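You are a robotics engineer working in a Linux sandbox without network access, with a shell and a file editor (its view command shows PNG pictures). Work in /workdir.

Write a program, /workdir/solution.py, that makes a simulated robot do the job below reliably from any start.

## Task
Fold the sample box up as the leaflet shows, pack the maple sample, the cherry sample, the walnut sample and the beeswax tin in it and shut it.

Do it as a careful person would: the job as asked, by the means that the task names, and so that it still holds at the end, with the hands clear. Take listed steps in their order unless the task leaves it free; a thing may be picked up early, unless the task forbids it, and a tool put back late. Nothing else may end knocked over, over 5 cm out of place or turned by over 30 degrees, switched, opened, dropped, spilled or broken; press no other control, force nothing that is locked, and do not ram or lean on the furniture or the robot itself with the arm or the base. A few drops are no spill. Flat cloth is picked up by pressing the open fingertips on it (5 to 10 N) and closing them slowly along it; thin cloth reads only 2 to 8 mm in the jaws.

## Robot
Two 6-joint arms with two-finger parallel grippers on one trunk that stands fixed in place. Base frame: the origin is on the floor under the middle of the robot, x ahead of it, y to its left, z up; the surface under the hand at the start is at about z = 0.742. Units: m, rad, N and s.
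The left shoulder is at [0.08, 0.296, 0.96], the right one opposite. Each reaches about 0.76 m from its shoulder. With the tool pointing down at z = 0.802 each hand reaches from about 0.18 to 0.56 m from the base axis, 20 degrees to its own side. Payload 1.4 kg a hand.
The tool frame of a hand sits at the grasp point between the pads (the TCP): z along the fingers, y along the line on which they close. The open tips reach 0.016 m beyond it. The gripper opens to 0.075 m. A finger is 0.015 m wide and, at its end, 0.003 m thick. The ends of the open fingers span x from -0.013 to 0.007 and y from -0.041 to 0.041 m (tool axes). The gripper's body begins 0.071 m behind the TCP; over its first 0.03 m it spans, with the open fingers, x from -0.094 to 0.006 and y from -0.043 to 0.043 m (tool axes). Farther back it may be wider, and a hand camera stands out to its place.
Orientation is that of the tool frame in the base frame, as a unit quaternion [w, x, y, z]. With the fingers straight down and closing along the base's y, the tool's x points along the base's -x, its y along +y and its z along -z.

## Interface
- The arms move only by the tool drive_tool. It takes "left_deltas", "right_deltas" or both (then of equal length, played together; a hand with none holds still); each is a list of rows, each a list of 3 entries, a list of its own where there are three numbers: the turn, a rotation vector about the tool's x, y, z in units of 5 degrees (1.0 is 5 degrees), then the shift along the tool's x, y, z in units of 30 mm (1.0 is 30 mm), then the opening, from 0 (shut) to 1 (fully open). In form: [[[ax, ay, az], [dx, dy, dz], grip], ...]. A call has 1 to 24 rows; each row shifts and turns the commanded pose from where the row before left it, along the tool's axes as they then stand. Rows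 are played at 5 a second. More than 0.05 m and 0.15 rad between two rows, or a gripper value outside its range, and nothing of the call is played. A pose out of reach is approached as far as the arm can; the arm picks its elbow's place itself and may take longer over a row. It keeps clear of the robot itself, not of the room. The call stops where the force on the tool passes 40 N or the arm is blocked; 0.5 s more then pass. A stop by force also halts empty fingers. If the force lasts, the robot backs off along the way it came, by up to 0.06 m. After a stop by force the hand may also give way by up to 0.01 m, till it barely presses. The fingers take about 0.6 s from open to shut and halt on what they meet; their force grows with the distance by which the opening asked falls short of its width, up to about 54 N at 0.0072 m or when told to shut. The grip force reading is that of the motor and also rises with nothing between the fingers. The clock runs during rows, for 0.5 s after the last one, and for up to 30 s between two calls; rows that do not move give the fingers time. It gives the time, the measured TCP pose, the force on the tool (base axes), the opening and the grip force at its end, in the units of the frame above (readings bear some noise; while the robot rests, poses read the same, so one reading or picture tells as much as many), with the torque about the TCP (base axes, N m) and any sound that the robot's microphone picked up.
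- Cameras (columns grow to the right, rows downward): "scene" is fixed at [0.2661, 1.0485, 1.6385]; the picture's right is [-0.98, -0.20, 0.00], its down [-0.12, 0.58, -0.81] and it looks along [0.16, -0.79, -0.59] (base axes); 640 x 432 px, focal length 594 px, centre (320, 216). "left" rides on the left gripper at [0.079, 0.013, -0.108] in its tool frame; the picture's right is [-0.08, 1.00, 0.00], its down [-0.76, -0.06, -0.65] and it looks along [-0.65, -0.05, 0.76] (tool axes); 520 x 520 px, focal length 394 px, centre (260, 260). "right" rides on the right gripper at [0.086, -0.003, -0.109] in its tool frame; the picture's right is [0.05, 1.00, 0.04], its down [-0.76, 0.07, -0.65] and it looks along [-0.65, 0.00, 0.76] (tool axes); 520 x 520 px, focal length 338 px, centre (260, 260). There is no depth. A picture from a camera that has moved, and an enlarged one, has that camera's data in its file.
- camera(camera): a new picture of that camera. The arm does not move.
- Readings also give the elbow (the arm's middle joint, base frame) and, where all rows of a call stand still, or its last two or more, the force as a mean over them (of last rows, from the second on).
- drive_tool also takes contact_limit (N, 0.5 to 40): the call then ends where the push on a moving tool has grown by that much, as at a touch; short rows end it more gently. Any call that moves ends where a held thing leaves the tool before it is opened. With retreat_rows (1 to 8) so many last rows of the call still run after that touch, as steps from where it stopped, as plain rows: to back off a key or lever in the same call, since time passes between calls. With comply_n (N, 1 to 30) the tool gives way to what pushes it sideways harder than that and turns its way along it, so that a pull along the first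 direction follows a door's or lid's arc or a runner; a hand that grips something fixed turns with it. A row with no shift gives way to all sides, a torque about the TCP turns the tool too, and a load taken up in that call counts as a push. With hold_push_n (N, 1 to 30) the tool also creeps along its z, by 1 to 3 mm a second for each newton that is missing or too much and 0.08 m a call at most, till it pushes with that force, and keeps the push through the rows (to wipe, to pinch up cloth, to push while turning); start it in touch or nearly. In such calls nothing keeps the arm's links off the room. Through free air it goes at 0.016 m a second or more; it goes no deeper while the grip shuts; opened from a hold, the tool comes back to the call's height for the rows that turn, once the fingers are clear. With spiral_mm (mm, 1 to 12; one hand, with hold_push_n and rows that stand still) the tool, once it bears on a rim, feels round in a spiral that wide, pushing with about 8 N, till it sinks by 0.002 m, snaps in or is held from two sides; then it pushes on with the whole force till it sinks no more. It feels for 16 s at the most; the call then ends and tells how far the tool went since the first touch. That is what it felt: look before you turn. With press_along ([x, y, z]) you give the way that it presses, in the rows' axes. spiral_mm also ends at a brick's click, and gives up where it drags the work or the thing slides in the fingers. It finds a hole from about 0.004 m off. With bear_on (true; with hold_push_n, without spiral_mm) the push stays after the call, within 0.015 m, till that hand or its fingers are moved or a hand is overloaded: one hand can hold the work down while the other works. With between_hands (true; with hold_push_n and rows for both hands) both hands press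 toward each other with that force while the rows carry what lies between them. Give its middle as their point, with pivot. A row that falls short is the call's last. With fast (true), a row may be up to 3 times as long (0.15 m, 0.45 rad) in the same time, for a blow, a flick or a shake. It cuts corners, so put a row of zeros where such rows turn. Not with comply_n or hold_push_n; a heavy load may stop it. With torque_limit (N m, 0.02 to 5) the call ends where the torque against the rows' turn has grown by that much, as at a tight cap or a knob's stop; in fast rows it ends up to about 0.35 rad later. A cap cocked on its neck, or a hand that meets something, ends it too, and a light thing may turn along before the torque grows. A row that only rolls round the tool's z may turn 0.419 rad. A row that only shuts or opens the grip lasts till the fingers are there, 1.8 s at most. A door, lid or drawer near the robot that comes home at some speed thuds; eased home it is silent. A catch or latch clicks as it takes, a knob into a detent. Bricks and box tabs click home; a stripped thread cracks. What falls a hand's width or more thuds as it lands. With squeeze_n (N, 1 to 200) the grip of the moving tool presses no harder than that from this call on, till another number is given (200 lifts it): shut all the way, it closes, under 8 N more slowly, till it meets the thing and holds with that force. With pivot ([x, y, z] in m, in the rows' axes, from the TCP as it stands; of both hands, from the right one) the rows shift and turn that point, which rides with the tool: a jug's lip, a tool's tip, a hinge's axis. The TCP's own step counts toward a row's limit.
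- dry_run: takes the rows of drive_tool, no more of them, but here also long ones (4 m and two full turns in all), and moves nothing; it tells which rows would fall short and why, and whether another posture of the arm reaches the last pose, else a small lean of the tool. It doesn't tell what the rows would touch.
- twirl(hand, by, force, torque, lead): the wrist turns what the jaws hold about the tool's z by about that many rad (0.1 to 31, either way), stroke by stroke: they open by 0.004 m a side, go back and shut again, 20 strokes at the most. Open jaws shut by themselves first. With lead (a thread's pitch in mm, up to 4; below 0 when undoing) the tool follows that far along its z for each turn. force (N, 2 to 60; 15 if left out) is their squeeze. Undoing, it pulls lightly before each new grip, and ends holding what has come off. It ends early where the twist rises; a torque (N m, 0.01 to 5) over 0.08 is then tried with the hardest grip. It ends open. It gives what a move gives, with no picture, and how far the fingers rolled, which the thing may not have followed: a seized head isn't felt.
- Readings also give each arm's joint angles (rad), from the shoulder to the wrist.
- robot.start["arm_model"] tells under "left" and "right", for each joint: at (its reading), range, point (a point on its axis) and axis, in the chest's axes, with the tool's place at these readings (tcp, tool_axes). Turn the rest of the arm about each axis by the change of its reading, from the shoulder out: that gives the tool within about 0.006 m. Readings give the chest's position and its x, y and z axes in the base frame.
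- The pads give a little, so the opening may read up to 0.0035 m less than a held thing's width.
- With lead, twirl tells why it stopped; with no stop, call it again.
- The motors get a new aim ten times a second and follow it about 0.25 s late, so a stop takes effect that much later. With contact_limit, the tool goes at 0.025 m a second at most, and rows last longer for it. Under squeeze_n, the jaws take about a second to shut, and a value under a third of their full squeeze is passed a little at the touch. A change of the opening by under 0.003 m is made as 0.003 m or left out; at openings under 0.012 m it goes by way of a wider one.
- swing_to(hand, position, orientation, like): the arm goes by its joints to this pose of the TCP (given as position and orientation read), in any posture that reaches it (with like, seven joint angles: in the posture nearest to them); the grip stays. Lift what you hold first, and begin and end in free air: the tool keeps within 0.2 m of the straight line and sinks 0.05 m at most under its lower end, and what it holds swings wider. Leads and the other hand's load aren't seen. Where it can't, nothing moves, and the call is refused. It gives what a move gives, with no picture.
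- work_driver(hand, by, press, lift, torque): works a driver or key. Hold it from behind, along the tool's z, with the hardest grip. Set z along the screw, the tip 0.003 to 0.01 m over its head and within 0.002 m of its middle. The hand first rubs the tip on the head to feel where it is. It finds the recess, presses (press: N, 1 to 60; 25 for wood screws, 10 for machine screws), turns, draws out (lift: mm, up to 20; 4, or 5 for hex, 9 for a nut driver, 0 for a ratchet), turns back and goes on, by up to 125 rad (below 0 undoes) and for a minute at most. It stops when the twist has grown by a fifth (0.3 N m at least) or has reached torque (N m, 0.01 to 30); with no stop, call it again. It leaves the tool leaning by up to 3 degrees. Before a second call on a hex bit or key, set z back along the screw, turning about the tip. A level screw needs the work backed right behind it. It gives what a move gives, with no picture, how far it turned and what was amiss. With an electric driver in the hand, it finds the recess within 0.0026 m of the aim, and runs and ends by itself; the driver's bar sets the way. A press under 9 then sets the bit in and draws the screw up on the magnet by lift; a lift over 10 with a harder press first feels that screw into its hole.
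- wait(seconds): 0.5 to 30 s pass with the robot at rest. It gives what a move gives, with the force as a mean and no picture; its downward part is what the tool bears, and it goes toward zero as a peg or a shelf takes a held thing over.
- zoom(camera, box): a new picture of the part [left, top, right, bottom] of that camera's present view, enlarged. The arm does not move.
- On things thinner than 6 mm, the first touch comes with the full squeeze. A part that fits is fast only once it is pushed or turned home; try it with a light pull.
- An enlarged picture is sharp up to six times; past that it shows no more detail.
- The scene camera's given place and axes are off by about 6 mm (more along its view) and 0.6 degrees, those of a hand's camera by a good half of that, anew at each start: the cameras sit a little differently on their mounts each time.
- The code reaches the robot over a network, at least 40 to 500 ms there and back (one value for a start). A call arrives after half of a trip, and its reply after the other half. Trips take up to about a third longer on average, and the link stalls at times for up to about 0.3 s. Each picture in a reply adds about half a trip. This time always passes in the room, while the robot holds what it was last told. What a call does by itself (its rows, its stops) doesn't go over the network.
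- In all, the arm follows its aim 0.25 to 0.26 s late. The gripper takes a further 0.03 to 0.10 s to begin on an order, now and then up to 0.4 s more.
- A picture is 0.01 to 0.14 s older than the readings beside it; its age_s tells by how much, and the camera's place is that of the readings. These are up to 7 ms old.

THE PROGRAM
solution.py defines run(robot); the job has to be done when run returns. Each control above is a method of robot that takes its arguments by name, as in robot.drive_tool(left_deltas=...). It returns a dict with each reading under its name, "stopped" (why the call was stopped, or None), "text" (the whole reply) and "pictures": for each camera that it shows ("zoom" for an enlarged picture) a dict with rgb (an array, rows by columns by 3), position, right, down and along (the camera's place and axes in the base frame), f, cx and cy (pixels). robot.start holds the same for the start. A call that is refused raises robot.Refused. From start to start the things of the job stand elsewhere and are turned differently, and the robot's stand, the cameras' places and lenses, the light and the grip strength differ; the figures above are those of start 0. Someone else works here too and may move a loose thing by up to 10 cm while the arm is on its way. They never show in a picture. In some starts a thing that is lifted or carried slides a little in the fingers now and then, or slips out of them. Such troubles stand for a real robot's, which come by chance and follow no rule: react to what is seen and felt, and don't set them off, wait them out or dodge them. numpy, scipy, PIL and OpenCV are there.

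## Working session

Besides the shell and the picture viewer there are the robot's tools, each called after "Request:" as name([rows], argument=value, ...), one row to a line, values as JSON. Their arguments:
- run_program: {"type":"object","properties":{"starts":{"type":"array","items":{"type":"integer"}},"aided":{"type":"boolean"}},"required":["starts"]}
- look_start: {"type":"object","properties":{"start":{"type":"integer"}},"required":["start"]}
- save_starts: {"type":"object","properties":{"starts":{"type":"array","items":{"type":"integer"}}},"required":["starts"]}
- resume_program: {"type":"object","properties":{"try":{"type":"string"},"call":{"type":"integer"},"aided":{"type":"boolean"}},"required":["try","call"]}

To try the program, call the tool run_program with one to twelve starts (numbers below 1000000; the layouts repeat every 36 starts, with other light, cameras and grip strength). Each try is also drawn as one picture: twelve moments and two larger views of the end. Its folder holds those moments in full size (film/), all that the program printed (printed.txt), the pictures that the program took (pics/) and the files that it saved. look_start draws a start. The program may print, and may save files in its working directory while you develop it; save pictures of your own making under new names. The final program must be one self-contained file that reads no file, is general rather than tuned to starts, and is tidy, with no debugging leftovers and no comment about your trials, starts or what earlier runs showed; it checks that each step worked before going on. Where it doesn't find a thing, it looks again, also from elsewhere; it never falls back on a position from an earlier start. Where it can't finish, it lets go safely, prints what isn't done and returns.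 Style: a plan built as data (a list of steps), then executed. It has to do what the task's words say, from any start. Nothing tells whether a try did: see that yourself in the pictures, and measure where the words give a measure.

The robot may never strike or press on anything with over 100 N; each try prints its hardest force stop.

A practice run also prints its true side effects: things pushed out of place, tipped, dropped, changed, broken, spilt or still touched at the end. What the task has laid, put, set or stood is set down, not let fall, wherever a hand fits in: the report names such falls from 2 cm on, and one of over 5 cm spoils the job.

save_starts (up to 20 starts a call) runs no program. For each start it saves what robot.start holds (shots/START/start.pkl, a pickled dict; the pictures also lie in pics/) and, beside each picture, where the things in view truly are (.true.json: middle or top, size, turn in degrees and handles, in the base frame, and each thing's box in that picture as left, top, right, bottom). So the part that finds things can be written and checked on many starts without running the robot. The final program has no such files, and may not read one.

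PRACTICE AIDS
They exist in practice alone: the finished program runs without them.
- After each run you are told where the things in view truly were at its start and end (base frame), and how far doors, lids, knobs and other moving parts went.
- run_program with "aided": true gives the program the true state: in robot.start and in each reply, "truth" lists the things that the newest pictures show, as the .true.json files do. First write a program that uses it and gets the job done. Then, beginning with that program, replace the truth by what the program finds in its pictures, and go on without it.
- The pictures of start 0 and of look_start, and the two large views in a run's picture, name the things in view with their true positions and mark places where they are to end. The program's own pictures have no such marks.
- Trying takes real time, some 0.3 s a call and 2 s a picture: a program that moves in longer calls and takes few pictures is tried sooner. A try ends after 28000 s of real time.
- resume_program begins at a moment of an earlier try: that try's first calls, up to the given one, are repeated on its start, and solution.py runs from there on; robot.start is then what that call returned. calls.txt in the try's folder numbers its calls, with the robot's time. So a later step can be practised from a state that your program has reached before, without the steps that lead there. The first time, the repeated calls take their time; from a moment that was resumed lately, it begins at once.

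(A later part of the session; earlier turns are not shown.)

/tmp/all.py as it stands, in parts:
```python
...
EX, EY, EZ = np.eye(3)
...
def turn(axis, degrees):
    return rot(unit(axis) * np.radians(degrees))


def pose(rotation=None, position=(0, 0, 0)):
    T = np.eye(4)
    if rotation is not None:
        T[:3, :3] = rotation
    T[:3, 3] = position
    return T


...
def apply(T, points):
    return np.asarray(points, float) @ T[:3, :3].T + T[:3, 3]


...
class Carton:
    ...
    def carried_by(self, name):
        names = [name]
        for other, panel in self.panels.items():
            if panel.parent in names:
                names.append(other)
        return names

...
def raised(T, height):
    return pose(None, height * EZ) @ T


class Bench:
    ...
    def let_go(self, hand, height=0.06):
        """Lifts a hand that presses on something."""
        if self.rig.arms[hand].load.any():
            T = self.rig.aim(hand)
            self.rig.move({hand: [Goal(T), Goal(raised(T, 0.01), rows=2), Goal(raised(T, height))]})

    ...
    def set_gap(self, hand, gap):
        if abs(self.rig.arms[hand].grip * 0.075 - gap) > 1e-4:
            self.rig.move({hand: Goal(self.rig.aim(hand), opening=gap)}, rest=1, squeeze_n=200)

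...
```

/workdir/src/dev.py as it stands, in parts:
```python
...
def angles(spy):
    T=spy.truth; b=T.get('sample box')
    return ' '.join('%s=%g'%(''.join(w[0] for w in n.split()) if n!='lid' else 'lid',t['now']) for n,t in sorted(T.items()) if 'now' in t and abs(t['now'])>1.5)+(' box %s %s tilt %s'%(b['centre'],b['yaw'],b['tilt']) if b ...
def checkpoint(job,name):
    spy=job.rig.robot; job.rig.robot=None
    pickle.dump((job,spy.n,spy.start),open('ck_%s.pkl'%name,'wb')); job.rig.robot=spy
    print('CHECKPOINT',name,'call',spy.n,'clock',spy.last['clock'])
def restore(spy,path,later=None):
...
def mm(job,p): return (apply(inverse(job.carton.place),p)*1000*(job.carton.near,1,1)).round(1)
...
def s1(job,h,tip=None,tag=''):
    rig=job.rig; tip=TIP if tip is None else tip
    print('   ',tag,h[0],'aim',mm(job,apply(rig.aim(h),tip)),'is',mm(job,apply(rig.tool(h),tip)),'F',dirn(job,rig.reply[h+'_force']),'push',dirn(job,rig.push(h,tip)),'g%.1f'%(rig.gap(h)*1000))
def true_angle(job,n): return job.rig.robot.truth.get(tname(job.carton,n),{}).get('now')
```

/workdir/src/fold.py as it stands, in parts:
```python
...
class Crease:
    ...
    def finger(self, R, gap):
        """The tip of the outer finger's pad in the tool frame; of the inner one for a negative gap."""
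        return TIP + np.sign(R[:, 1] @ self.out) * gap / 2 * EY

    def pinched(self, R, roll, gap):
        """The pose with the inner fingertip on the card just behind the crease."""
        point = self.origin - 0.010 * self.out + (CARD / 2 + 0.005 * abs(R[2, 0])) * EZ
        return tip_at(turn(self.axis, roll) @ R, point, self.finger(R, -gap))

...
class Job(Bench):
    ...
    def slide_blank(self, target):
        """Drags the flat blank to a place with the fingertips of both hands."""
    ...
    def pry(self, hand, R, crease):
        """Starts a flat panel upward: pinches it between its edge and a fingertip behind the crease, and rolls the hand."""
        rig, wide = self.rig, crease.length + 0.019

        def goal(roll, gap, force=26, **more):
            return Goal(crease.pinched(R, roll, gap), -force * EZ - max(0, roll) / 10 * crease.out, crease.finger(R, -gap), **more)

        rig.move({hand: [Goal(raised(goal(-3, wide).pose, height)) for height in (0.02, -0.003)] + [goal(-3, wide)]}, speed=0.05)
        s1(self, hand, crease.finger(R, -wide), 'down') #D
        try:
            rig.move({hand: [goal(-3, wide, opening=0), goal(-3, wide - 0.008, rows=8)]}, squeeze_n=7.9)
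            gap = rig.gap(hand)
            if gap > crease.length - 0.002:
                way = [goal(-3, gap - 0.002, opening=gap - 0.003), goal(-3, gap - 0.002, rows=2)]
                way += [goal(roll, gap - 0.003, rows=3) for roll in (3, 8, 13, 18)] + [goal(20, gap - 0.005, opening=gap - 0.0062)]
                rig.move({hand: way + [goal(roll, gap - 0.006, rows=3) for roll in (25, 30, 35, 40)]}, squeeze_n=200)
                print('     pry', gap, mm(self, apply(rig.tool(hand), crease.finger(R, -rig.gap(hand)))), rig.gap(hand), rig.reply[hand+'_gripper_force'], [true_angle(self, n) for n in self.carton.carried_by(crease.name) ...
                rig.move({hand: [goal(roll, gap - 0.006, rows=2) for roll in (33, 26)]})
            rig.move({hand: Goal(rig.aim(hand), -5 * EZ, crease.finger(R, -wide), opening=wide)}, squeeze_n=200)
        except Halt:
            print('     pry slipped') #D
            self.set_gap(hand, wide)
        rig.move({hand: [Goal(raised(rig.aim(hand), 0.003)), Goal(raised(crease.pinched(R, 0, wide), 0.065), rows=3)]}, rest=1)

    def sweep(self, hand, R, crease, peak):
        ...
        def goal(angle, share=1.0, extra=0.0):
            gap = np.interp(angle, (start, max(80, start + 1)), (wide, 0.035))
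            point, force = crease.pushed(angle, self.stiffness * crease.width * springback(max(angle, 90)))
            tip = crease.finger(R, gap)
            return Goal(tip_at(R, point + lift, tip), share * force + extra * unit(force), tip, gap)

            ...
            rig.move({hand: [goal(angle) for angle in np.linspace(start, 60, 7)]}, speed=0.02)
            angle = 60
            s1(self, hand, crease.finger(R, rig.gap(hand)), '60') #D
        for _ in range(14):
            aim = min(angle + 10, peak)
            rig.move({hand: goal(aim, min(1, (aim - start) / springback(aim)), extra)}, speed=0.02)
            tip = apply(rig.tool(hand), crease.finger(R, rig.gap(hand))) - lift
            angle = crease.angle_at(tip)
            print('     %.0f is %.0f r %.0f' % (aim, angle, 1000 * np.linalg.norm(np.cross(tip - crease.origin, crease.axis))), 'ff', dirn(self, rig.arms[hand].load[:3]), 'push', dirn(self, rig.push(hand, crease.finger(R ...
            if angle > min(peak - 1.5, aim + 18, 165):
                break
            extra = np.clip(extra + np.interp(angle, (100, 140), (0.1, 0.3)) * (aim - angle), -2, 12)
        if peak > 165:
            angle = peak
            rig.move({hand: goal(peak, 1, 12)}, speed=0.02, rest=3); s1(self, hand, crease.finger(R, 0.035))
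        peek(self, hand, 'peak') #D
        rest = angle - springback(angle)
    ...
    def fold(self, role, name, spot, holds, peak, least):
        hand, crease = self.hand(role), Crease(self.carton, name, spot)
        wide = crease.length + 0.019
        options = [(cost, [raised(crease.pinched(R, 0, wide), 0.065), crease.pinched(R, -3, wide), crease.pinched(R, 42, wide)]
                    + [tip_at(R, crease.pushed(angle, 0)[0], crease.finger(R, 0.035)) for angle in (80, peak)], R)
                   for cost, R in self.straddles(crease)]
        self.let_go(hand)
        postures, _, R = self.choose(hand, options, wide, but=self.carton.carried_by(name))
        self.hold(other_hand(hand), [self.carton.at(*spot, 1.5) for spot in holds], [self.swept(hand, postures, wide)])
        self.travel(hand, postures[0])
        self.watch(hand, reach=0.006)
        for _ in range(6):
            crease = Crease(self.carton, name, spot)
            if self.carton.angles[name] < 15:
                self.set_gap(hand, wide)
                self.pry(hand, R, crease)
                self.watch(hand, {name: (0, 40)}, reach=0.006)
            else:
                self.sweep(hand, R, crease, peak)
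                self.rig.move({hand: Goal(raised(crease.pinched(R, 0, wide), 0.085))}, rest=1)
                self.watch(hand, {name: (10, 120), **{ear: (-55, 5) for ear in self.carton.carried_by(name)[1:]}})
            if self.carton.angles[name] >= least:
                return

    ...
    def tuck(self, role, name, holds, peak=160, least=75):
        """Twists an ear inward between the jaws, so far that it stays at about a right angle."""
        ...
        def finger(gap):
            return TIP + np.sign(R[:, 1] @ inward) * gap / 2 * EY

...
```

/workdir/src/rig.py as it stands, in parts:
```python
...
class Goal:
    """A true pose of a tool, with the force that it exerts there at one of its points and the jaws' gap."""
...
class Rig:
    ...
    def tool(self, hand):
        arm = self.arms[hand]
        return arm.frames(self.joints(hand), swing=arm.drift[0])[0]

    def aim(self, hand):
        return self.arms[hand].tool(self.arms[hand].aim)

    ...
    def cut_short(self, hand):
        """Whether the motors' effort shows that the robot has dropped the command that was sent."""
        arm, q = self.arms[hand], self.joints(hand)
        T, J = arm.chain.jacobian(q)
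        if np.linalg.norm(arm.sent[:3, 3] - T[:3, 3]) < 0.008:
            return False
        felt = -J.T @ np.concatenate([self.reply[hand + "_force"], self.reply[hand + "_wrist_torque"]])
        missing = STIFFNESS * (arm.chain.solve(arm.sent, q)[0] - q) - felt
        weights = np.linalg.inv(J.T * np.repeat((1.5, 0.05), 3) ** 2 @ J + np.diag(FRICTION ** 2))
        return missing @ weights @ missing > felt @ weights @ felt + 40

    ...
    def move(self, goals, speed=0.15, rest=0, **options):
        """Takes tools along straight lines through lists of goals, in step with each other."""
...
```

```bash
cd /workdir && python3 - <<'E'
p='src/rig.py'; s=open(p).read()
s=s.replace("- T[:3, 3]) < 0.008:","- T[:3, 3]) < (0.012 if arm.load.any() else 0.035):")
open(p,'w').write(s)
p='src/fold.py'; s=open(p).read()
a=s.index('        def goal(roll, gap, force=26, **more):'); b=s.index("            rig.move({hand: Goal(rig.aim(hand), -5 * EZ")
s=s[:a]+'''        def goal(roll, gap, force=None, **more):
            force = force or np.interp(roll, (15, 35), (24, 16))
            return Goal(crease.pinched(R, roll, gap), -force * EZ - max(0, roll) / 10 * crease.out, crease.finger(R, -gap), **more)

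        rig.move({hand: [Goal(raised(goal(-3, wide).pose, height)) for height in (0.02, -0.003)] + [goal(-3, wide, 12)]}, speed=0.05)
        s1(self, hand, crease.finger(R, -wide), 'down') #D
        try:
            rig.move({hand: [goal(-3, wide, 12, opening=0), goal(-3, wide - 0.008, 12, rows=8)]}, squeeze_n=7.9)
            gap = min(rig.gap(hand), crease.length + 0.012)
            if gap > crease.length - 0.002:
                way = [goal(-3, gap, 12, opening=gap - 0.003), goal(-3, gap - 0.002)]
                way += [goal(roll, gap - 0.003, rows=3) for roll in (3, 8, 13, 18)] + [goal(20, gap - 0.005, opening=gap - 0.0062)]
                rig.move({hand: way + [goal(roll, gap - 0.006, rows=2) for roll in (25, 30, 35)]}, squeeze_n=200)
                print('     pry', gap, mm(self, apply(rig.tool(hand), crease.finger(R, -rig.gap(hand)))), rig.gap(hand), rig.reply[hand+'_gripper_force'], [true_angle(self, n) for n in self.carton.carried_by(crease.name)]) #D
'''+s[b:]
s=s.replace('crease.pinched(R, 42, wide)','crease.pinched(R, 35, wide)').replace('if self.carton.angles[name] < 15:','if self.carton.angles[name] < 8:')
s=s.replace("            print('     %.0f is %.0f r","            if 0: print('     %.0f is %.0f r")
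open(p,'w').write(s)
E
cat > exp/a5.py <<'E'
def main(spy):
    job=restore(spy,'058/flap'); c=job.carton; rig=job.rig
    c.angles['far wing']=6
    job.fold('lid','far wing',(0,235),[(0,160),(40,160),(60,150)],177,70); checkpoint(job,'fw')
    job.let_go('left'); job.set_gap('right',0)
    job.slide_blank(pose(turn(EZ,180),(0.385,-0.03,job.carton.place[2,3]))); checkpoint(job,'slid')
    job.tuck('lid','far back ear',[(0,-40),(40,-40)]); checkpoint(job,'fbe')
    job.tuck('lid','near back ear',[(0,-40),(-40,-40)]); checkpoint(job,'nbe')
E
./mk a5
```

```text
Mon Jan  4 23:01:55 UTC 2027
```

Request:
resume_program(try="058_start12", call=430, aided=true)

```text
start 12: the program ran to its end; ended at 1247 s after 30 calls; force stops 0; side effects: none; picture: runs/059_start12/film.png
truly, at the start (base frame, m): sample box middle [0.47, 0.077, 0.736], turned -169.0 degrees; maple sample middle [0.347, 0.424, 0.743], turned 20.0 degrees; sample box inside top [0.47, 0.075, 0.737], turned -169.0 degrees; cherry sample middle [0.718, 0.369, 0.743], turned -112.0 degrees; walnut sample middle [0.46, 0.465, 0.743], turned 63.0 degrees; beeswax tin middle [0.41, -0.308, 0.743], turned -160.0 degrees; sample box right front ear middle [0.33, 0.159, 0.736], turned to -0.0 degrees (shut 90.0, open 0.0); sample box right back ear middle [0.37, -0.051, 0.736], turned to 0.0 degrees (shut 90.0, open 0.0); sample box right side middle [0.35, 0.054, 0.736], turned to 0.0 degrees (shut 90.0, open 0.0); sample box inner wall middle [0.439, 0.238, 0.736], turned to -0.0 degrees (shut 90.0, open 0.0); sample box wall top middle [0.444, 0.21, 0.736], turned to -0.0 degrees (shut 90.0, open 0.0); sample box front wall middle [0.45, 0.182, 0.736], turned to -0.0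 degrees (shut 90.0, open 0.0); sample box right lid wing middle [0.4, -0.153, 0.736], turned to 0.0 degrees (shut 90.0, open 0.0); sample box back wall middle [0.49, -0.029, 0.736], turned to -0.0 degrees (shut 90.0, open 0.0); sample box lid middle [0.509, -0.129, 0.736], turned to 0.0 degrees (shut 90.0, open 0.0); sample box left front ear middle [0.57, 0.205, 0.736], turned to -0.0 degrees (shut 90.0, open 0.0)
truly, at the end (base frame, m): sample box middle [0.402, 0.064, 0.736], turned -177.0 degrees; maple sample middle [0.347, 0.424, 0.743], turned 20.0 degrees; sample box inside top [0.402, 0.062, 0.737], turned -177.0 degrees; cherry sample middle [0.718, 0.369, 0.743], turned -112.0 degrees; walnut sample middle [0.46, 0.465, 0.743], turned 63.0 degrees; sample box wall top middle [0.399, 0.142, 0.787], turned to 92.5 degrees (shut 90.0, open 0.0); sample box inner wall middle [0.399, 0.139, 0.761], turned to 86.7 degrees (shut 90.0, open 0.0); sample box front wall middle [0.399, 0.146, 0.761], turned to 89.5 degrees (shut 90.0, open 0.0); sample box left lid wing middle [0.5, -0.144, 0.755], turned to 99.5 degrees (shut 90.0, open 0.0); sample box right side middle [0.306, 0.06, 0.761], turned to 90.1 degrees (shut 90.0, open 0.0); sample box left side middle [0.499, 0.068, 0.761], turned to 90.1 degrees (shut 90.0, open 0.0); sample box lid flap middle [0.415, -0.218, 0.757], turned to 99.6 degrees (shut 90.0, open 0.0); sample box left back ear middle [0.522, -0.031, 0.761], turned to -40.1 degrees (shut 90.0, open 0.0); sample box lid middle [0.412, -0.145, 0.736], turned to 0.1 degrees (shut 90.0, open 0.0); sample box back wall middle [0.407, -0.043, 0.736], turned to -0.1 degrees (shut 90.0, open 0.0); sample box right back ear middle [0.294, -0.042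, 0.761], turned to -35.9 degrees (shut 90.0, open 0.0)
truly, parts that move: sample box right front ear turns from 90 (shut) to 0 (open) degrees: -0 at the start, -0 to -0 on the way, -0 at the end; sample box right back ear turns from 90 (shut) to 0 (open) degrees: 0 at the start, -36 to 0 on the way, -35.9 at the end; sample box right side turns from 90 (shut) to 0 (open) degrees: 0 at the start, 0 to 90.1 on the way, 90.1 at the end; sample box inner wall turns from 90 (shut) to 0 (open) degrees: -0 at the start, -0 to 86.7 on the way, 86.7 at the end; sample box wall top turns from 90 (shut) to 0 (open) degrees: -0 at the start, -0 to 92.7 on the way, 92.5 at the end; sample box front wall turns from 90 (shut) to 0 (open) degrees: -0 at the start, -0 to 89.5 on the way, 89.5 at the end; sample box right lid wing turns from 90 (shut) to 0 (open) degrees: 0 at the start, 0 to 172 on the way, 99.7 at the end; sample box back wall turns from 90 (shut) to 0 (open) degrees: -0 at the start, -0.1 to -0 on the way, -0.1 at the end
n choose
    raise Failure(f"the {hand} hand has no room")
sol.Failure: the right hand has no room
```

```bash
cd /workdir && ./out 90 200 | sed 's/box \[.*//'
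```

```text
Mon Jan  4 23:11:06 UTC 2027
/workdir/runs/059_start12
   choose right cost 13 z [  0.  -17.4 -98.5] q [ 18.  56.  58.  64.  80. -75.] min q3 57
   choose left cost 48 z [ -3.4  49.9 -86.6] q [ 40.  45. 100.  16.  68.  80.] min q3 99
  [436] watch  fit 477/694 moved [ 0. -3.] 0.2 err [2. 0. 0.] tilt 0
    down r aim [-82.  235.    2.4] is [-82.9 234.7   1.1] F [-5.2 -1.4 11.8] push [ -0.2  -0.2 -11.7] g61.8
     pry 0.0429 [-87.2 235.1  -2.4] 0.0385 8.7 [46.9]
  [444] watch fwing=18(19.6)[74/76] fit 493/718 moved [ 0. -0.] -0.0 err [3. 0. 0.] tilt 0
    60 r aim [-114.9  235.    23.4] is [-118.9  237.8   20.4] F [-10.4  -0.9  -2.3] push [ 4.  -0.2  1.8] g43.3
     r aim [-63.1 235.    3.9] is [-52.9 239.2   2.3] F [-2.3  0.8 22.9] push [  0.4  -0.1 -23. ] g35.2
  [453] peak: iw=86.7 lbe=-40.1 llw=172 ls=90.1 lf=99.6 rbe=-35.9 rlw=99.7 rs=90.1 
  [457] watch fwing=99(99.5)[60/84] fit 468/729 moved [ 2. -1.] -0.9 err [3. 0. 0.] tilt 0
CHECKPOINT fw call 457 clock 1234.2
slide miss [-22.6 -94.1] [-2.5]
   choose left cost 2 z [   0.    0. -100.] q [ 32.  46.  86.  52.  89. -43.] min q3 64
Traceback (most recent call last):
  File "solution.py", line 1536, in run
    try: main(spy)
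         ~~~~^^^^^
  File "solution.py", line 1573, in main
    job.slide_blank(pose(turn(EZ,180),(0.385,-0.03,job.carton.place[2,3]))); checkpoint(job,'slid')
    ~~~~~~~~~~~~~~~^^^^^^^^^^^^^^^^^^^^^^^^^^^^^^^^^^^^^^^^^^^^^^^^^^^^^^^^
  File "solution.py", line 1268, in slide_blank
    postures, poses, R = self.choose(hand, options, avoid=avoid)
                         ~~~~~~~~~~~^^^^^^^^^^^^^^^^^^^^^^^^^^^^
  File "solution.py", line 1031, in choose
    raise Failure(f"the {hand} hand has no room")
sol.Failure: the right hand has no room
```

```bash
cd /workdir && ls && wc -l src/* exp/* tools/* && cat mk out
```

```text
exp
mk
out
pics
runs
shots
solution.py
src
start0
tools
     1 src/ORDER
    70 src/arm.py
   209 src/carton.py
    73 src/dev.py
    60 src/dev0.py
   307 src/fold.py
     4 src/head.py
   148 src/job.py
    88 src/job0.py
   140 src/kin.py
   241 src/rig.py
   188 src/see.py
   105 src/space.py
    82 src/survey.py
     6 exp/a1.py
     6 exp/a2.py
     4 exp/a3.py
     5 exp/a4.py
     8 exp/a5.py
    43 exp/e1.py
    18 exp/e2.py
    23 exp/e3.py
    19 exp/e4.py
    21 exp/e5.py
    37 exp/e6.py
    15 exp/e7.py
    14 exp/e8.py
    46 tools/calfit.py
    22 tools/dry.py
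     4 tools/edges.pkl
    39 tools/edges.py
    46 tools/lib.py
    12 tools/mont.py
    17 tools/show.py
  2121 total
#!/bin/bash
cd /workdir/src; cat head.py $(cat ORDER) dev.py ../exp/$1.py > ../solution.py; date; [ -n "$2" ] && python3 ../tools/dry.py $3
true
#!/bin/bash
date; d=$(ls -d /workdir/runs/* | sort -V | tail -1); echo $d; cut -c1-${2:-220} $d/printed.txt | head -n -1 | tail -${1:-80}
```

```bash
cd /workdir && cat src/head.py src/kin.py src/see.py src/arm.py
```

```text
import sys as _sys
class _M:
    def __init__(s,g): s.__dict__=g
__name__='sol'; _sys.modules['sol']=_M(globals())
import copy
import itertools

import numpy as np
import cv2
from scipy.optimize import least_squares
from scipy.spatial.distance import cdist
from scipy.spatial.transform import Rotation

# ---------------------------------------------------------------- geometry

HANDS = ("left", "right")
JOINTS = [0, 1, 3, 4, 5, 6]
EX, EY, EZ = np.eye(3)


def other_hand(hand):
    return HANDS[hand == "left"]


def vec(*values):
    return np.array(values, float)


def unit(v):
    v = np.asarray(v, float)
    return v / np.linalg.norm(v)


def sind(degrees):
    return np.sin(np.radians(degrees))


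def cosd(degrees):
    return np.cos(np.radians(degrees))


def rot(rotvec):
    return cv2.Rodrigues(np.asarray(rotvec, float))[0]


def rotvec_of(matrix):
    return Rotation.from_matrix(matrix).as_rotvec()


def turn(axis, degrees):
    return rot(unit(axis) * np.radians(degrees))


def pose(rotation=None, position=(0, 0, 0)):
    T = np.eye(4)
    if rotation is not None:
        T[:3, :3] = rotation
    T[:3, 3] = position
    return T


def inverse(T):
    return pose(T[:3, :3].T, -T[:3, :3].T @ T[:3, 3])


def apply(T, points):
    return np.asarray(points, float) @ T[:3, :3].T + T[:3, 3]


def about(point, rotation):
    """The motion that turns space about a point."""
    return pose(rotation, point - rotation @ point)


def blend(A, B, share):
    step = rotvec_of(A[:3, :3].T @ B[:3, :3])
    return pose(A[:3, :3] @ rot(step * share), A[:3, 3] + (B[:3, 3] - A[:3, 3]) * share)


def difference(A, B):
    """Shift and turn, in the outer frame, that lead from pose A to pose B."""
    return np.concatenate([B[:3, 3] - A[:3, 3], rotvec_of(B[:3, :3] @ A[:3, :3].T)])


def read_pose(reply, hand):
    w, x, y, z = reply[hand + "_orientation"]
    return pose(Rotation.from_quat([x, y, z, w]).as_matrix(), reply[hand + "_position"])


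def read_joints(reply, hand):
    return np.array(reply[hand + "_joint angles"], float)[JOINTS]


class Chain:
    """Kinematics of one arm, as its motors see it."""

    def __init__(self, start, hand):
        model = start["arm_model"][hand]
        chest = pose(np.array(start["chest axes"], float).T, start["chest position"])
        self.rest = np.array(model["at"])[JOINTS]
        self.low, self.high = np.array(model["range"])[JOINTS].T
        self.points = apply(chest, np.array(model["point"])[JOINTS])
        self.axes = np.array([unit(chest[:3, :3] @ model["axis"][j]) for j in JOINTS])
        axes = Rotation.from_matrix(chest[:3, :3] @ np.array(model["tool_axes"]).T).as_matrix()
        self.tool = pose(axes, apply(chest, model["tcp"]))

    def links(self, q):
        """How each link has moved from the posture of the model."""
        T, out = np.eye(4), []
        for point, axis, angle in zip(self.points, self.axes, q - self.rest):
            T = T @ about(point, rot(axis * angle))
            out.append(T)
        return out

    def frames(self, q):
        """The tool's pose, and a point and the direction of each joint's axis."""
        links = self.links(q)
        points = np.array([apply(T, p) for T, p in zip(links, self.points)])
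        axes = np.array([T[:3, :3] @ a for T, a in zip(links, self.axes)])
        return links[-1] @ self.tool, points, axes

    def forward(self, q):
        return self.links(q)[-1] @ self.tool

    def jacobian(self, q):
        T, points, axes = self.frames(q)
        return T, np.vstack([np.cross(axes, T[:3, 3] - points).T, axes.T])

    def solve(self, goal, seed, margin=0.0):
        """Joint angles near seed that reach the pose, and what is left over (m)."""
        q = np.array(seed, float)
        weight = vec(1, 1, 1, 0.2, 0.2, 0.2)
        for _ in range(60):
            T, J = self.jacobian(q)
            miss = difference(T, goal) * weight
            if np.linalg.norm(miss) < 2e-5:
                break
            J = J * weight[:, None]
            step = np.linalg.solve(J.T @ J + 1e-5 * np.eye(6), J.T @ miss)
            step *= min(1.0, 0.4 / np.abs(step).max())
            before, q = q, np.clip(q + step, self.low + margin, self.high - margin)
            if np.abs(q - before).max() < 1e-5:
                break
        return q, np.linalg.norm(miss)


# ---------------------------------------------------------------- pictures

def camera_pose(picture):
    axes = np.array([picture["right"], picture["down"], picture["along"]], float).T
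    return pose(Rotation.from_matrix(axes).as_matrix(), picture["position"])


def nudged(T, step):
    """The pose shifted and turned in its own axes."""
    return T @ pose(rot(step[3:6]), step[:3])


def sample(image, pixels):
    """Values of an image at places (column, row); the border repeats outside."""
    flat = np.asarray(pixels, np.float32).reshape(-1, pixels.shape[-2] if pixels.ndim > 2 else 1, 2)
    values = cv2.remap(image, flat[..., 0], flat[..., 1], cv2.INTER_CUBIC, borderMode=cv2.BORDER_REPLICATE)
    return values.reshape(pixels.shape[:-1] + image.shape[2:])


class View:
    """A picture with the place it was taken from."""

    def __init__(self, picture, camera, place=None):
        self.camera = camera
        self.rgb = np.asarray(picture["rgb"], np.float32)
        self.f = picture["f"]
        self.centre = vec(picture["cx"] - 0.5, picture["cy"] - 0.5)
        self.size = vec(*self.rgb.shape[1::-1])
        self.given = camera_pose(picture)
        self.place = self.given if place is None else place
        self.smooth = cv2.GaussianBlur(self.rgb, (0, 0), 0.7)
        red, blue = self.smooth[..., 0], self.smooth[..., 2]
        self.red = np.ascontiguousarray(red)
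        self.warmth = (red - blue) / (red + blue + 20)
        self.brown = np.maximum(red - 0.5 * blue, 0)
        self.hidden = np.zeros(red.shape, np.uint8)

    def pixels(self, points, place=None):
        local = apply(inverse(self.place if place is None else place), points)
        return local[..., :2] / np.maximum(local[..., 2:], 1e-3) * self.f + self.centre

    def shows(self, pixels):
        """Whether these places are in the picture and not behind the robot."""
        within = np.all((pixels > 2) & (pixels < self.size - 3), axis=-1)
        at = np.clip(np.round(pixels), 0, self.size - 1).astype(int)
        return within & (self.hidden[at[..., 1], at[..., 0]] == 0)

    def hide(self, balls):
        """Marks what these balls (x, y, z, radius) cover."""
        depths = apply(inverse(self.place), balls[:, :3])[:, 2]
        for pixel, depth, radius in zip(self.pixels(balls[:, :3]), depths, balls[:, 3]):
            slant = np.linalg.norm(self.rays(pixel))
            if depth > radius and slant < 2:
                cv2.circle(self.hidden, np.round(pixel).astype(int), int(self.f * radius / depth * slant) + 3, 1, -1)

    def rays(self, pixels):
        flat = (np.asarray(pixels, float) - self.centre) / self.f
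        return np.concatenate([flat, np.ones_like(flat[..., :1])], -1) @ self.place[:3, :3].T

    def on_level(self, pixels, height):
        rays = self.rays(pixels)
        return self.place[:3, 3] + rays * (height - self.place[2, 3]) / rays[..., 2:]


def hand_outline(view, camera_on_tool, gap):
    """Mask of the part of a hand camera's picture that its own gripper fills."""
    mask = np.zeros(view.rgb.shape[:2], np.uint8)
    for corners in gripper_solids(gap)[:5]:
        hull = cv2.convexHull(view.pixels(corners, camera_on_tool).astype(np.float32))
        cv2.fillConvexPoly(mask, np.clip(hull, -5000, 5000).astype(np.int32), 1)
    return cv2.dilate(mask, np.ones((13, 13), np.uint8))


def gripper_solids(gap):
    """Corner points (tool frame) of convex solids that cover a gripper."""
    def slab(z, x_from, x_to, y_from, y_to):
        return [(x, y, z) for x in (x_from, x_to) for y in (y_from, y_to)]
    half = gap / 2
    end = slab(0.016, -0.006, 0.005, half, half + 0.003)
    middle = slab(-0.012, -0.021, 0.007, half, half + 0.008)
    root = slab(-0.065, -0.075, 0.008, half, half + 0.026)
    solids = [np.array(part) * (1, side, 1) for side in (1, -1) for part in (end + middle, middle + root)]
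    wide = max(0.046, half + 0.028)
    solids.append(np.array(slab(-0.060, -0.096, 0.008, -wide, wide) + slab(-0.095, -0.096, 0.008, -wide, wide)))
    return solids


def find_fingertips(opened, shut, camera_on_tool):
    """Where the outer edges of the fingers end in a picture with open and one with shut jaws."""
    found = []
    for view, behind, y, sides in ((opened, shut, -0.039, [-1]), (opened, shut, 0.039, [1]),
                                   (shut, opened, 0.0, [-1, 1])):
        across, down = np.meshgrid(np.arange(-0.016, 0.016, 1e-4), np.arange(-0.012, 0.024, 1e-4))
        points = vec(0.005, y, 0.016) + across[..., None] * EY + down[..., None] * vec(-0.84, 0, -0.54)
        pixels = view.pixels(points, camera_on_tool)
        front, back = sample(view.smooth, pixels), sample(behind.smooth, pixels)
        change = cv2.GaussianBlur(np.linalg.norm(front - back, axis=2), (0, 0), 2)
        level = np.percentile(change[200:260], 85)
        if level < 25:
            return None
        _, labels = cv2.connectedComponents((change > level / 2).astype(np.uint8))
        finger = labels == labels[300, np.argmax(cv2.blur(change, (61, 1))[300])]
        top = np.argmax(finger.any(axis=1))
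        if not 20 < top < 220:
            return None
        for side in sides:
            ends = [np.nonzero(row)[0][-1 if side > 0 else 0] for row in finger[top + 15:top + 46]]
            found.append(pixels[top + 30, int(round(np.mean(ends)))])
    return np.array(found)


HALF_OUTLINE = np.array([
    (0, -187.3), (35, -187.3), (38, -190.3), (68, -190.3), (71, -187.3), (91, -187.3), (93.5, -139.5),
    (93.5, -132.5), (99.5, -132.5), (99.5, -137), (135.5, -137), (145.5, -117), (145.5, -78), (147.5, -78),
    (147.5, 78), (145.5, 78), (145.5, 117), (135.5, 137), (99.5, 137), (92, 138.5), (103, 142), (115, 151.5),
    (126, 167), (135, 186), (135, 262), (92, 278.7), (92, 285.5), (87.5, 285.5), (76, 328), (0, 328)]) / 1000
OUTLINE = np.vstack([HALF_OUTLINE, HALF_OUTLINE[::-1] * (-1, 1)])
CARD = 0.003


def outline_samples():
    points, normals = [], []
    for a, b in zip(OUTLINE[:-1], OUTLINE[1:]):
        length = np.linalg.norm(b - a)
        for run in np.arange(0.003, length - 0.002, 0.003) if length > 0.015 else ():
            way = (b - a) / length
            points.append([*(a + way * run), CARD / 2])
            normals.append([way[1], -way[0], 0])
    return np.array(points), np.array(normals)


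def match_blank(views, level, middle, reach, headings):
    """The pose of the flat blank that best fits the colours around a place, and how well (0 to 1)."""
    cell, radius = 0.004, 0.34
    steps = np.arange(-reach - radius, reach + radius, cell)
    x, y = np.meshgrid(middle[0] + steps, middle[1] + steps)
    ground = np.stack([x, y, np.full_like(x, level)], -1)
    evidence = np.zeros(x.shape, np.float32)
    for view in views:
        pixels = view.pixels(ground)
        warmth = sample(view.warmth, pixels)
        evidence += view.shows(pixels) * ((warmth > 0.09) * 1.0 - (warmth < -0.03))
    evidence = np.clip(evidence, -1, 1)
    size, centre = int(2 * radius / cell), vec(0, 0.07)
    best = (-1.0, None)
    for heading in headings:
        R = turn(EZ, heading)
        inside = np.zeros((size, size), np.uint8)
        cv2.fillPoly(inside, [np.round(((OUTLINE - centre) @ R[:2, :2].T + radius) / cell).astype(np.int32)], 1)
        disc = cv2.getStructuringElement(cv2.MORPH_ELLIPSE, (13, 13))
        template = (2.0 * inside - cv2.dilate(inside, disc) - 0.7 * cv2.erode(inside, disc)).astype(np.float32)
        _, score, _, corner = cv2.minMaxLoc(cv2.matchTemplate(evidence, template, cv2.TM_CCORR))
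        score /= np.abs(template).sum()
        if score > best[0]:
            place = ground[corner[1], corner[0]] + (radius, radius, 0) - R[:, :2] @ centre
            best = (score, pose(R, place))
    return best[1], best[0]


def fit_blank(view, guess, searches=(0.016, 0.010, 0.005, 0.003, 0.003)):
    """The flat blank's pose in the camera's frame, with its covariance, from the outline."""
    points, normals = outline_samples()
    index, B = np.arange(len(points)), guess
    for search in searches:
        offsets = np.linspace(-search, search, 49)
        pixels = view.pixels(apply(B, points[:, None] + normals[:, None] * offsets[:, None]))
        profile = sample(view.red if search < 0.004 else view.warmth, pixels)
        at = np.argmin(cv2.blur(np.gradient(profile, axis=1), (5, 1)), axis=1)
        seen = pixels[index, at]
        outer, inner = (view.pixels(apply(B, points + normals * (offsets[at] + d)[:, None])) for d in (0.007, -0.004))
        warm_out, warm_in = sample(view.warmth, outer), sample(view.warmth, inner)
        good = (view.shows(outer) & view.shows(inner) & (warm_in - warm_out > 0.16) & (warm_out < 0.03)
                & (at > 2) & (at < 46))
        if good.sum() < 60:
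            return None
        along = view.pixels(apply(B, points + 1e-3 * np.cross(EZ, normals))) - view.pixels(apply(B, points))
        across = (along[:, ::-1] * (1, -1) / np.linalg.norm(along, axis=1)[:, None])[good]

        def misses(step):
            gaps = seen[good] - view.pixels(apply(nudged(B, step), points[good]))
            return np.concatenate([(gaps * across).sum(axis=1), step * vec(1, 1, 1, 0.3, 0.3, 0.3) * 2e4 * search])
        fit = least_squares(misses, np.zeros(6), loss="cauchy", f_scale=150 * search)
        B = nudged(B, fit.x)
    if np.sum(np.abs(fit.fun[:-6]) < 0.7) < max(60, 0.7 * good.sum()):
        return None
    return inverse(view.place) @ B, 0.5 * np.linalg.inv(fit.jac[:-6].T @ fit.jac[:-6] + np.eye(6))


# ---------------------------------------------------------------- arms

# Kinds of error between an arm's readings and its true place: slots and usual size.
OFFSET, GAIN, SAG, PLAY, FOOT, MOUNT, LENGTH = (slice(6 * k, 6 * k + 6) for k in range(7))
ERROR_SPREAD = np.concatenate([
    np.radians([1.0, 1.0, 1.0, 2.5, 2.5, 2.5]),
    [0.006] * 6,
    np.radians([0.01, 0.08, 0.08, 0.3, 0.3, 0.01]),
    np.radians([0.05, 0.01, 0.01, 0.08, 0.08, 0.08]),
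    [0.005] * 3, np.radians([1.0, 1.2, 0.3]),
    [0.003] * 3, np.radians([0.4] * 3),
    [0.003] * 6])
ERROR_USUAL = np.zeros(len(ERROR_SPREAD))
ERROR_USUAL[SAG] = np.radians([0, 0.05, 0.05, 0.25, 0.25, 0])
ERROR_USUAL[PLAY] = np.radians([0.13, 0, 0, 0.12, 0.12, 0.05])
LINK_WEIGHTS = vec(0, 14, 10, 4.5, 4, 7)
CARRIES = np.triu(np.ones((6, 6)))
STIFFNESS = vec(80, 80, 80, 10, 10, 10)
FRICTION = vec(0.4, 0.6, 0.6, 0.06, 0.06, 0.06)
DEAD_BAND = 0.004


class Arm:
    """One arm: where its tool truly is for given motor angles, and the reverse."""

    def __init__(self, start, hand):
        self.hand = hand
        self.side = 1 if hand == "left" else -1
        self.chain = Chain(start, hand)
        self.errors = ERROR_USUAL.copy()
        self.mount = inverse(read_pose(start, hand)) @ camera_pose(start["pictures"][hand])
        self.sent = read_pose(start, hand)
        self.aim = self.chain.solve(self.sent, read_joints(start, hand))[0]
        self.grip = min(1.0, start[hand + "_finger_gap"] / 0.0745)
        self.load, self.drift = np.zeros(6), np.zeros(6)

    def frames(self, q, errors=None, swing=0.0):
        """True pose of the tool, true joint points and axes."""
        e = self.errors if errors is None else errors
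        T, points, axes = self.chain.frames(q)
        middles = (points + np.vstack([points[1:], apply(T, (-0.04, 0, -0.05))])) / 2
        lever = CARRIES @ (middles * LINK_WEIGHTS[:, None]) - points * (CARRIES @ LINK_WEIGHTS)[:, None]
        load = lever[:, 0] * axes[:, 1] - lever[:, 1] * axes[:, 0]
        lean = np.tanh(load / 0.05)
        lean[0] = -swing
        bent = q + e[OFFSET] + e[GAIN] * (q - vec(0.5, 0.6, 1.4, 1, 1.5, 0)) + e[SAG] * load + e[PLAY] * lean
        T, points, axes = self.chain.frames(bent)
        T[:3, 3] += e[LENGTH] @ np.diff(np.vstack([points, T[:3, 3]]), axis=0)
        foot = about(points[0], rot(e[FOOT][3:]))
        foot[:3, 3] += e[FOOT][:3]
        return foot @ T, apply(foot, points), axes @ foot[:3, :3].T

    def tool(self, q):
        return self.frames(q)[0]

    def camera_on_tool(self, errors=None):
        e = (self.errors if errors is None else errors)[MOUNT]
        return self.mount @ pose(rot(e[3:]), e[:3])

    def solve(self, goal, seed, margin=0.02):
        """Motor angles that bring the tool truly to the pose, and what is left over (m)."""
        q, miss = np.array(seed, float), 0.0
        for _ in range(4):
            before = q
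            q, miss = self.chain.solve(goal @ inverse(self.tool(q)) @ self.chain.forward(q), q, margin)
            if np.abs(q - before).max() < 4e-3:
                break
        return q, miss
```

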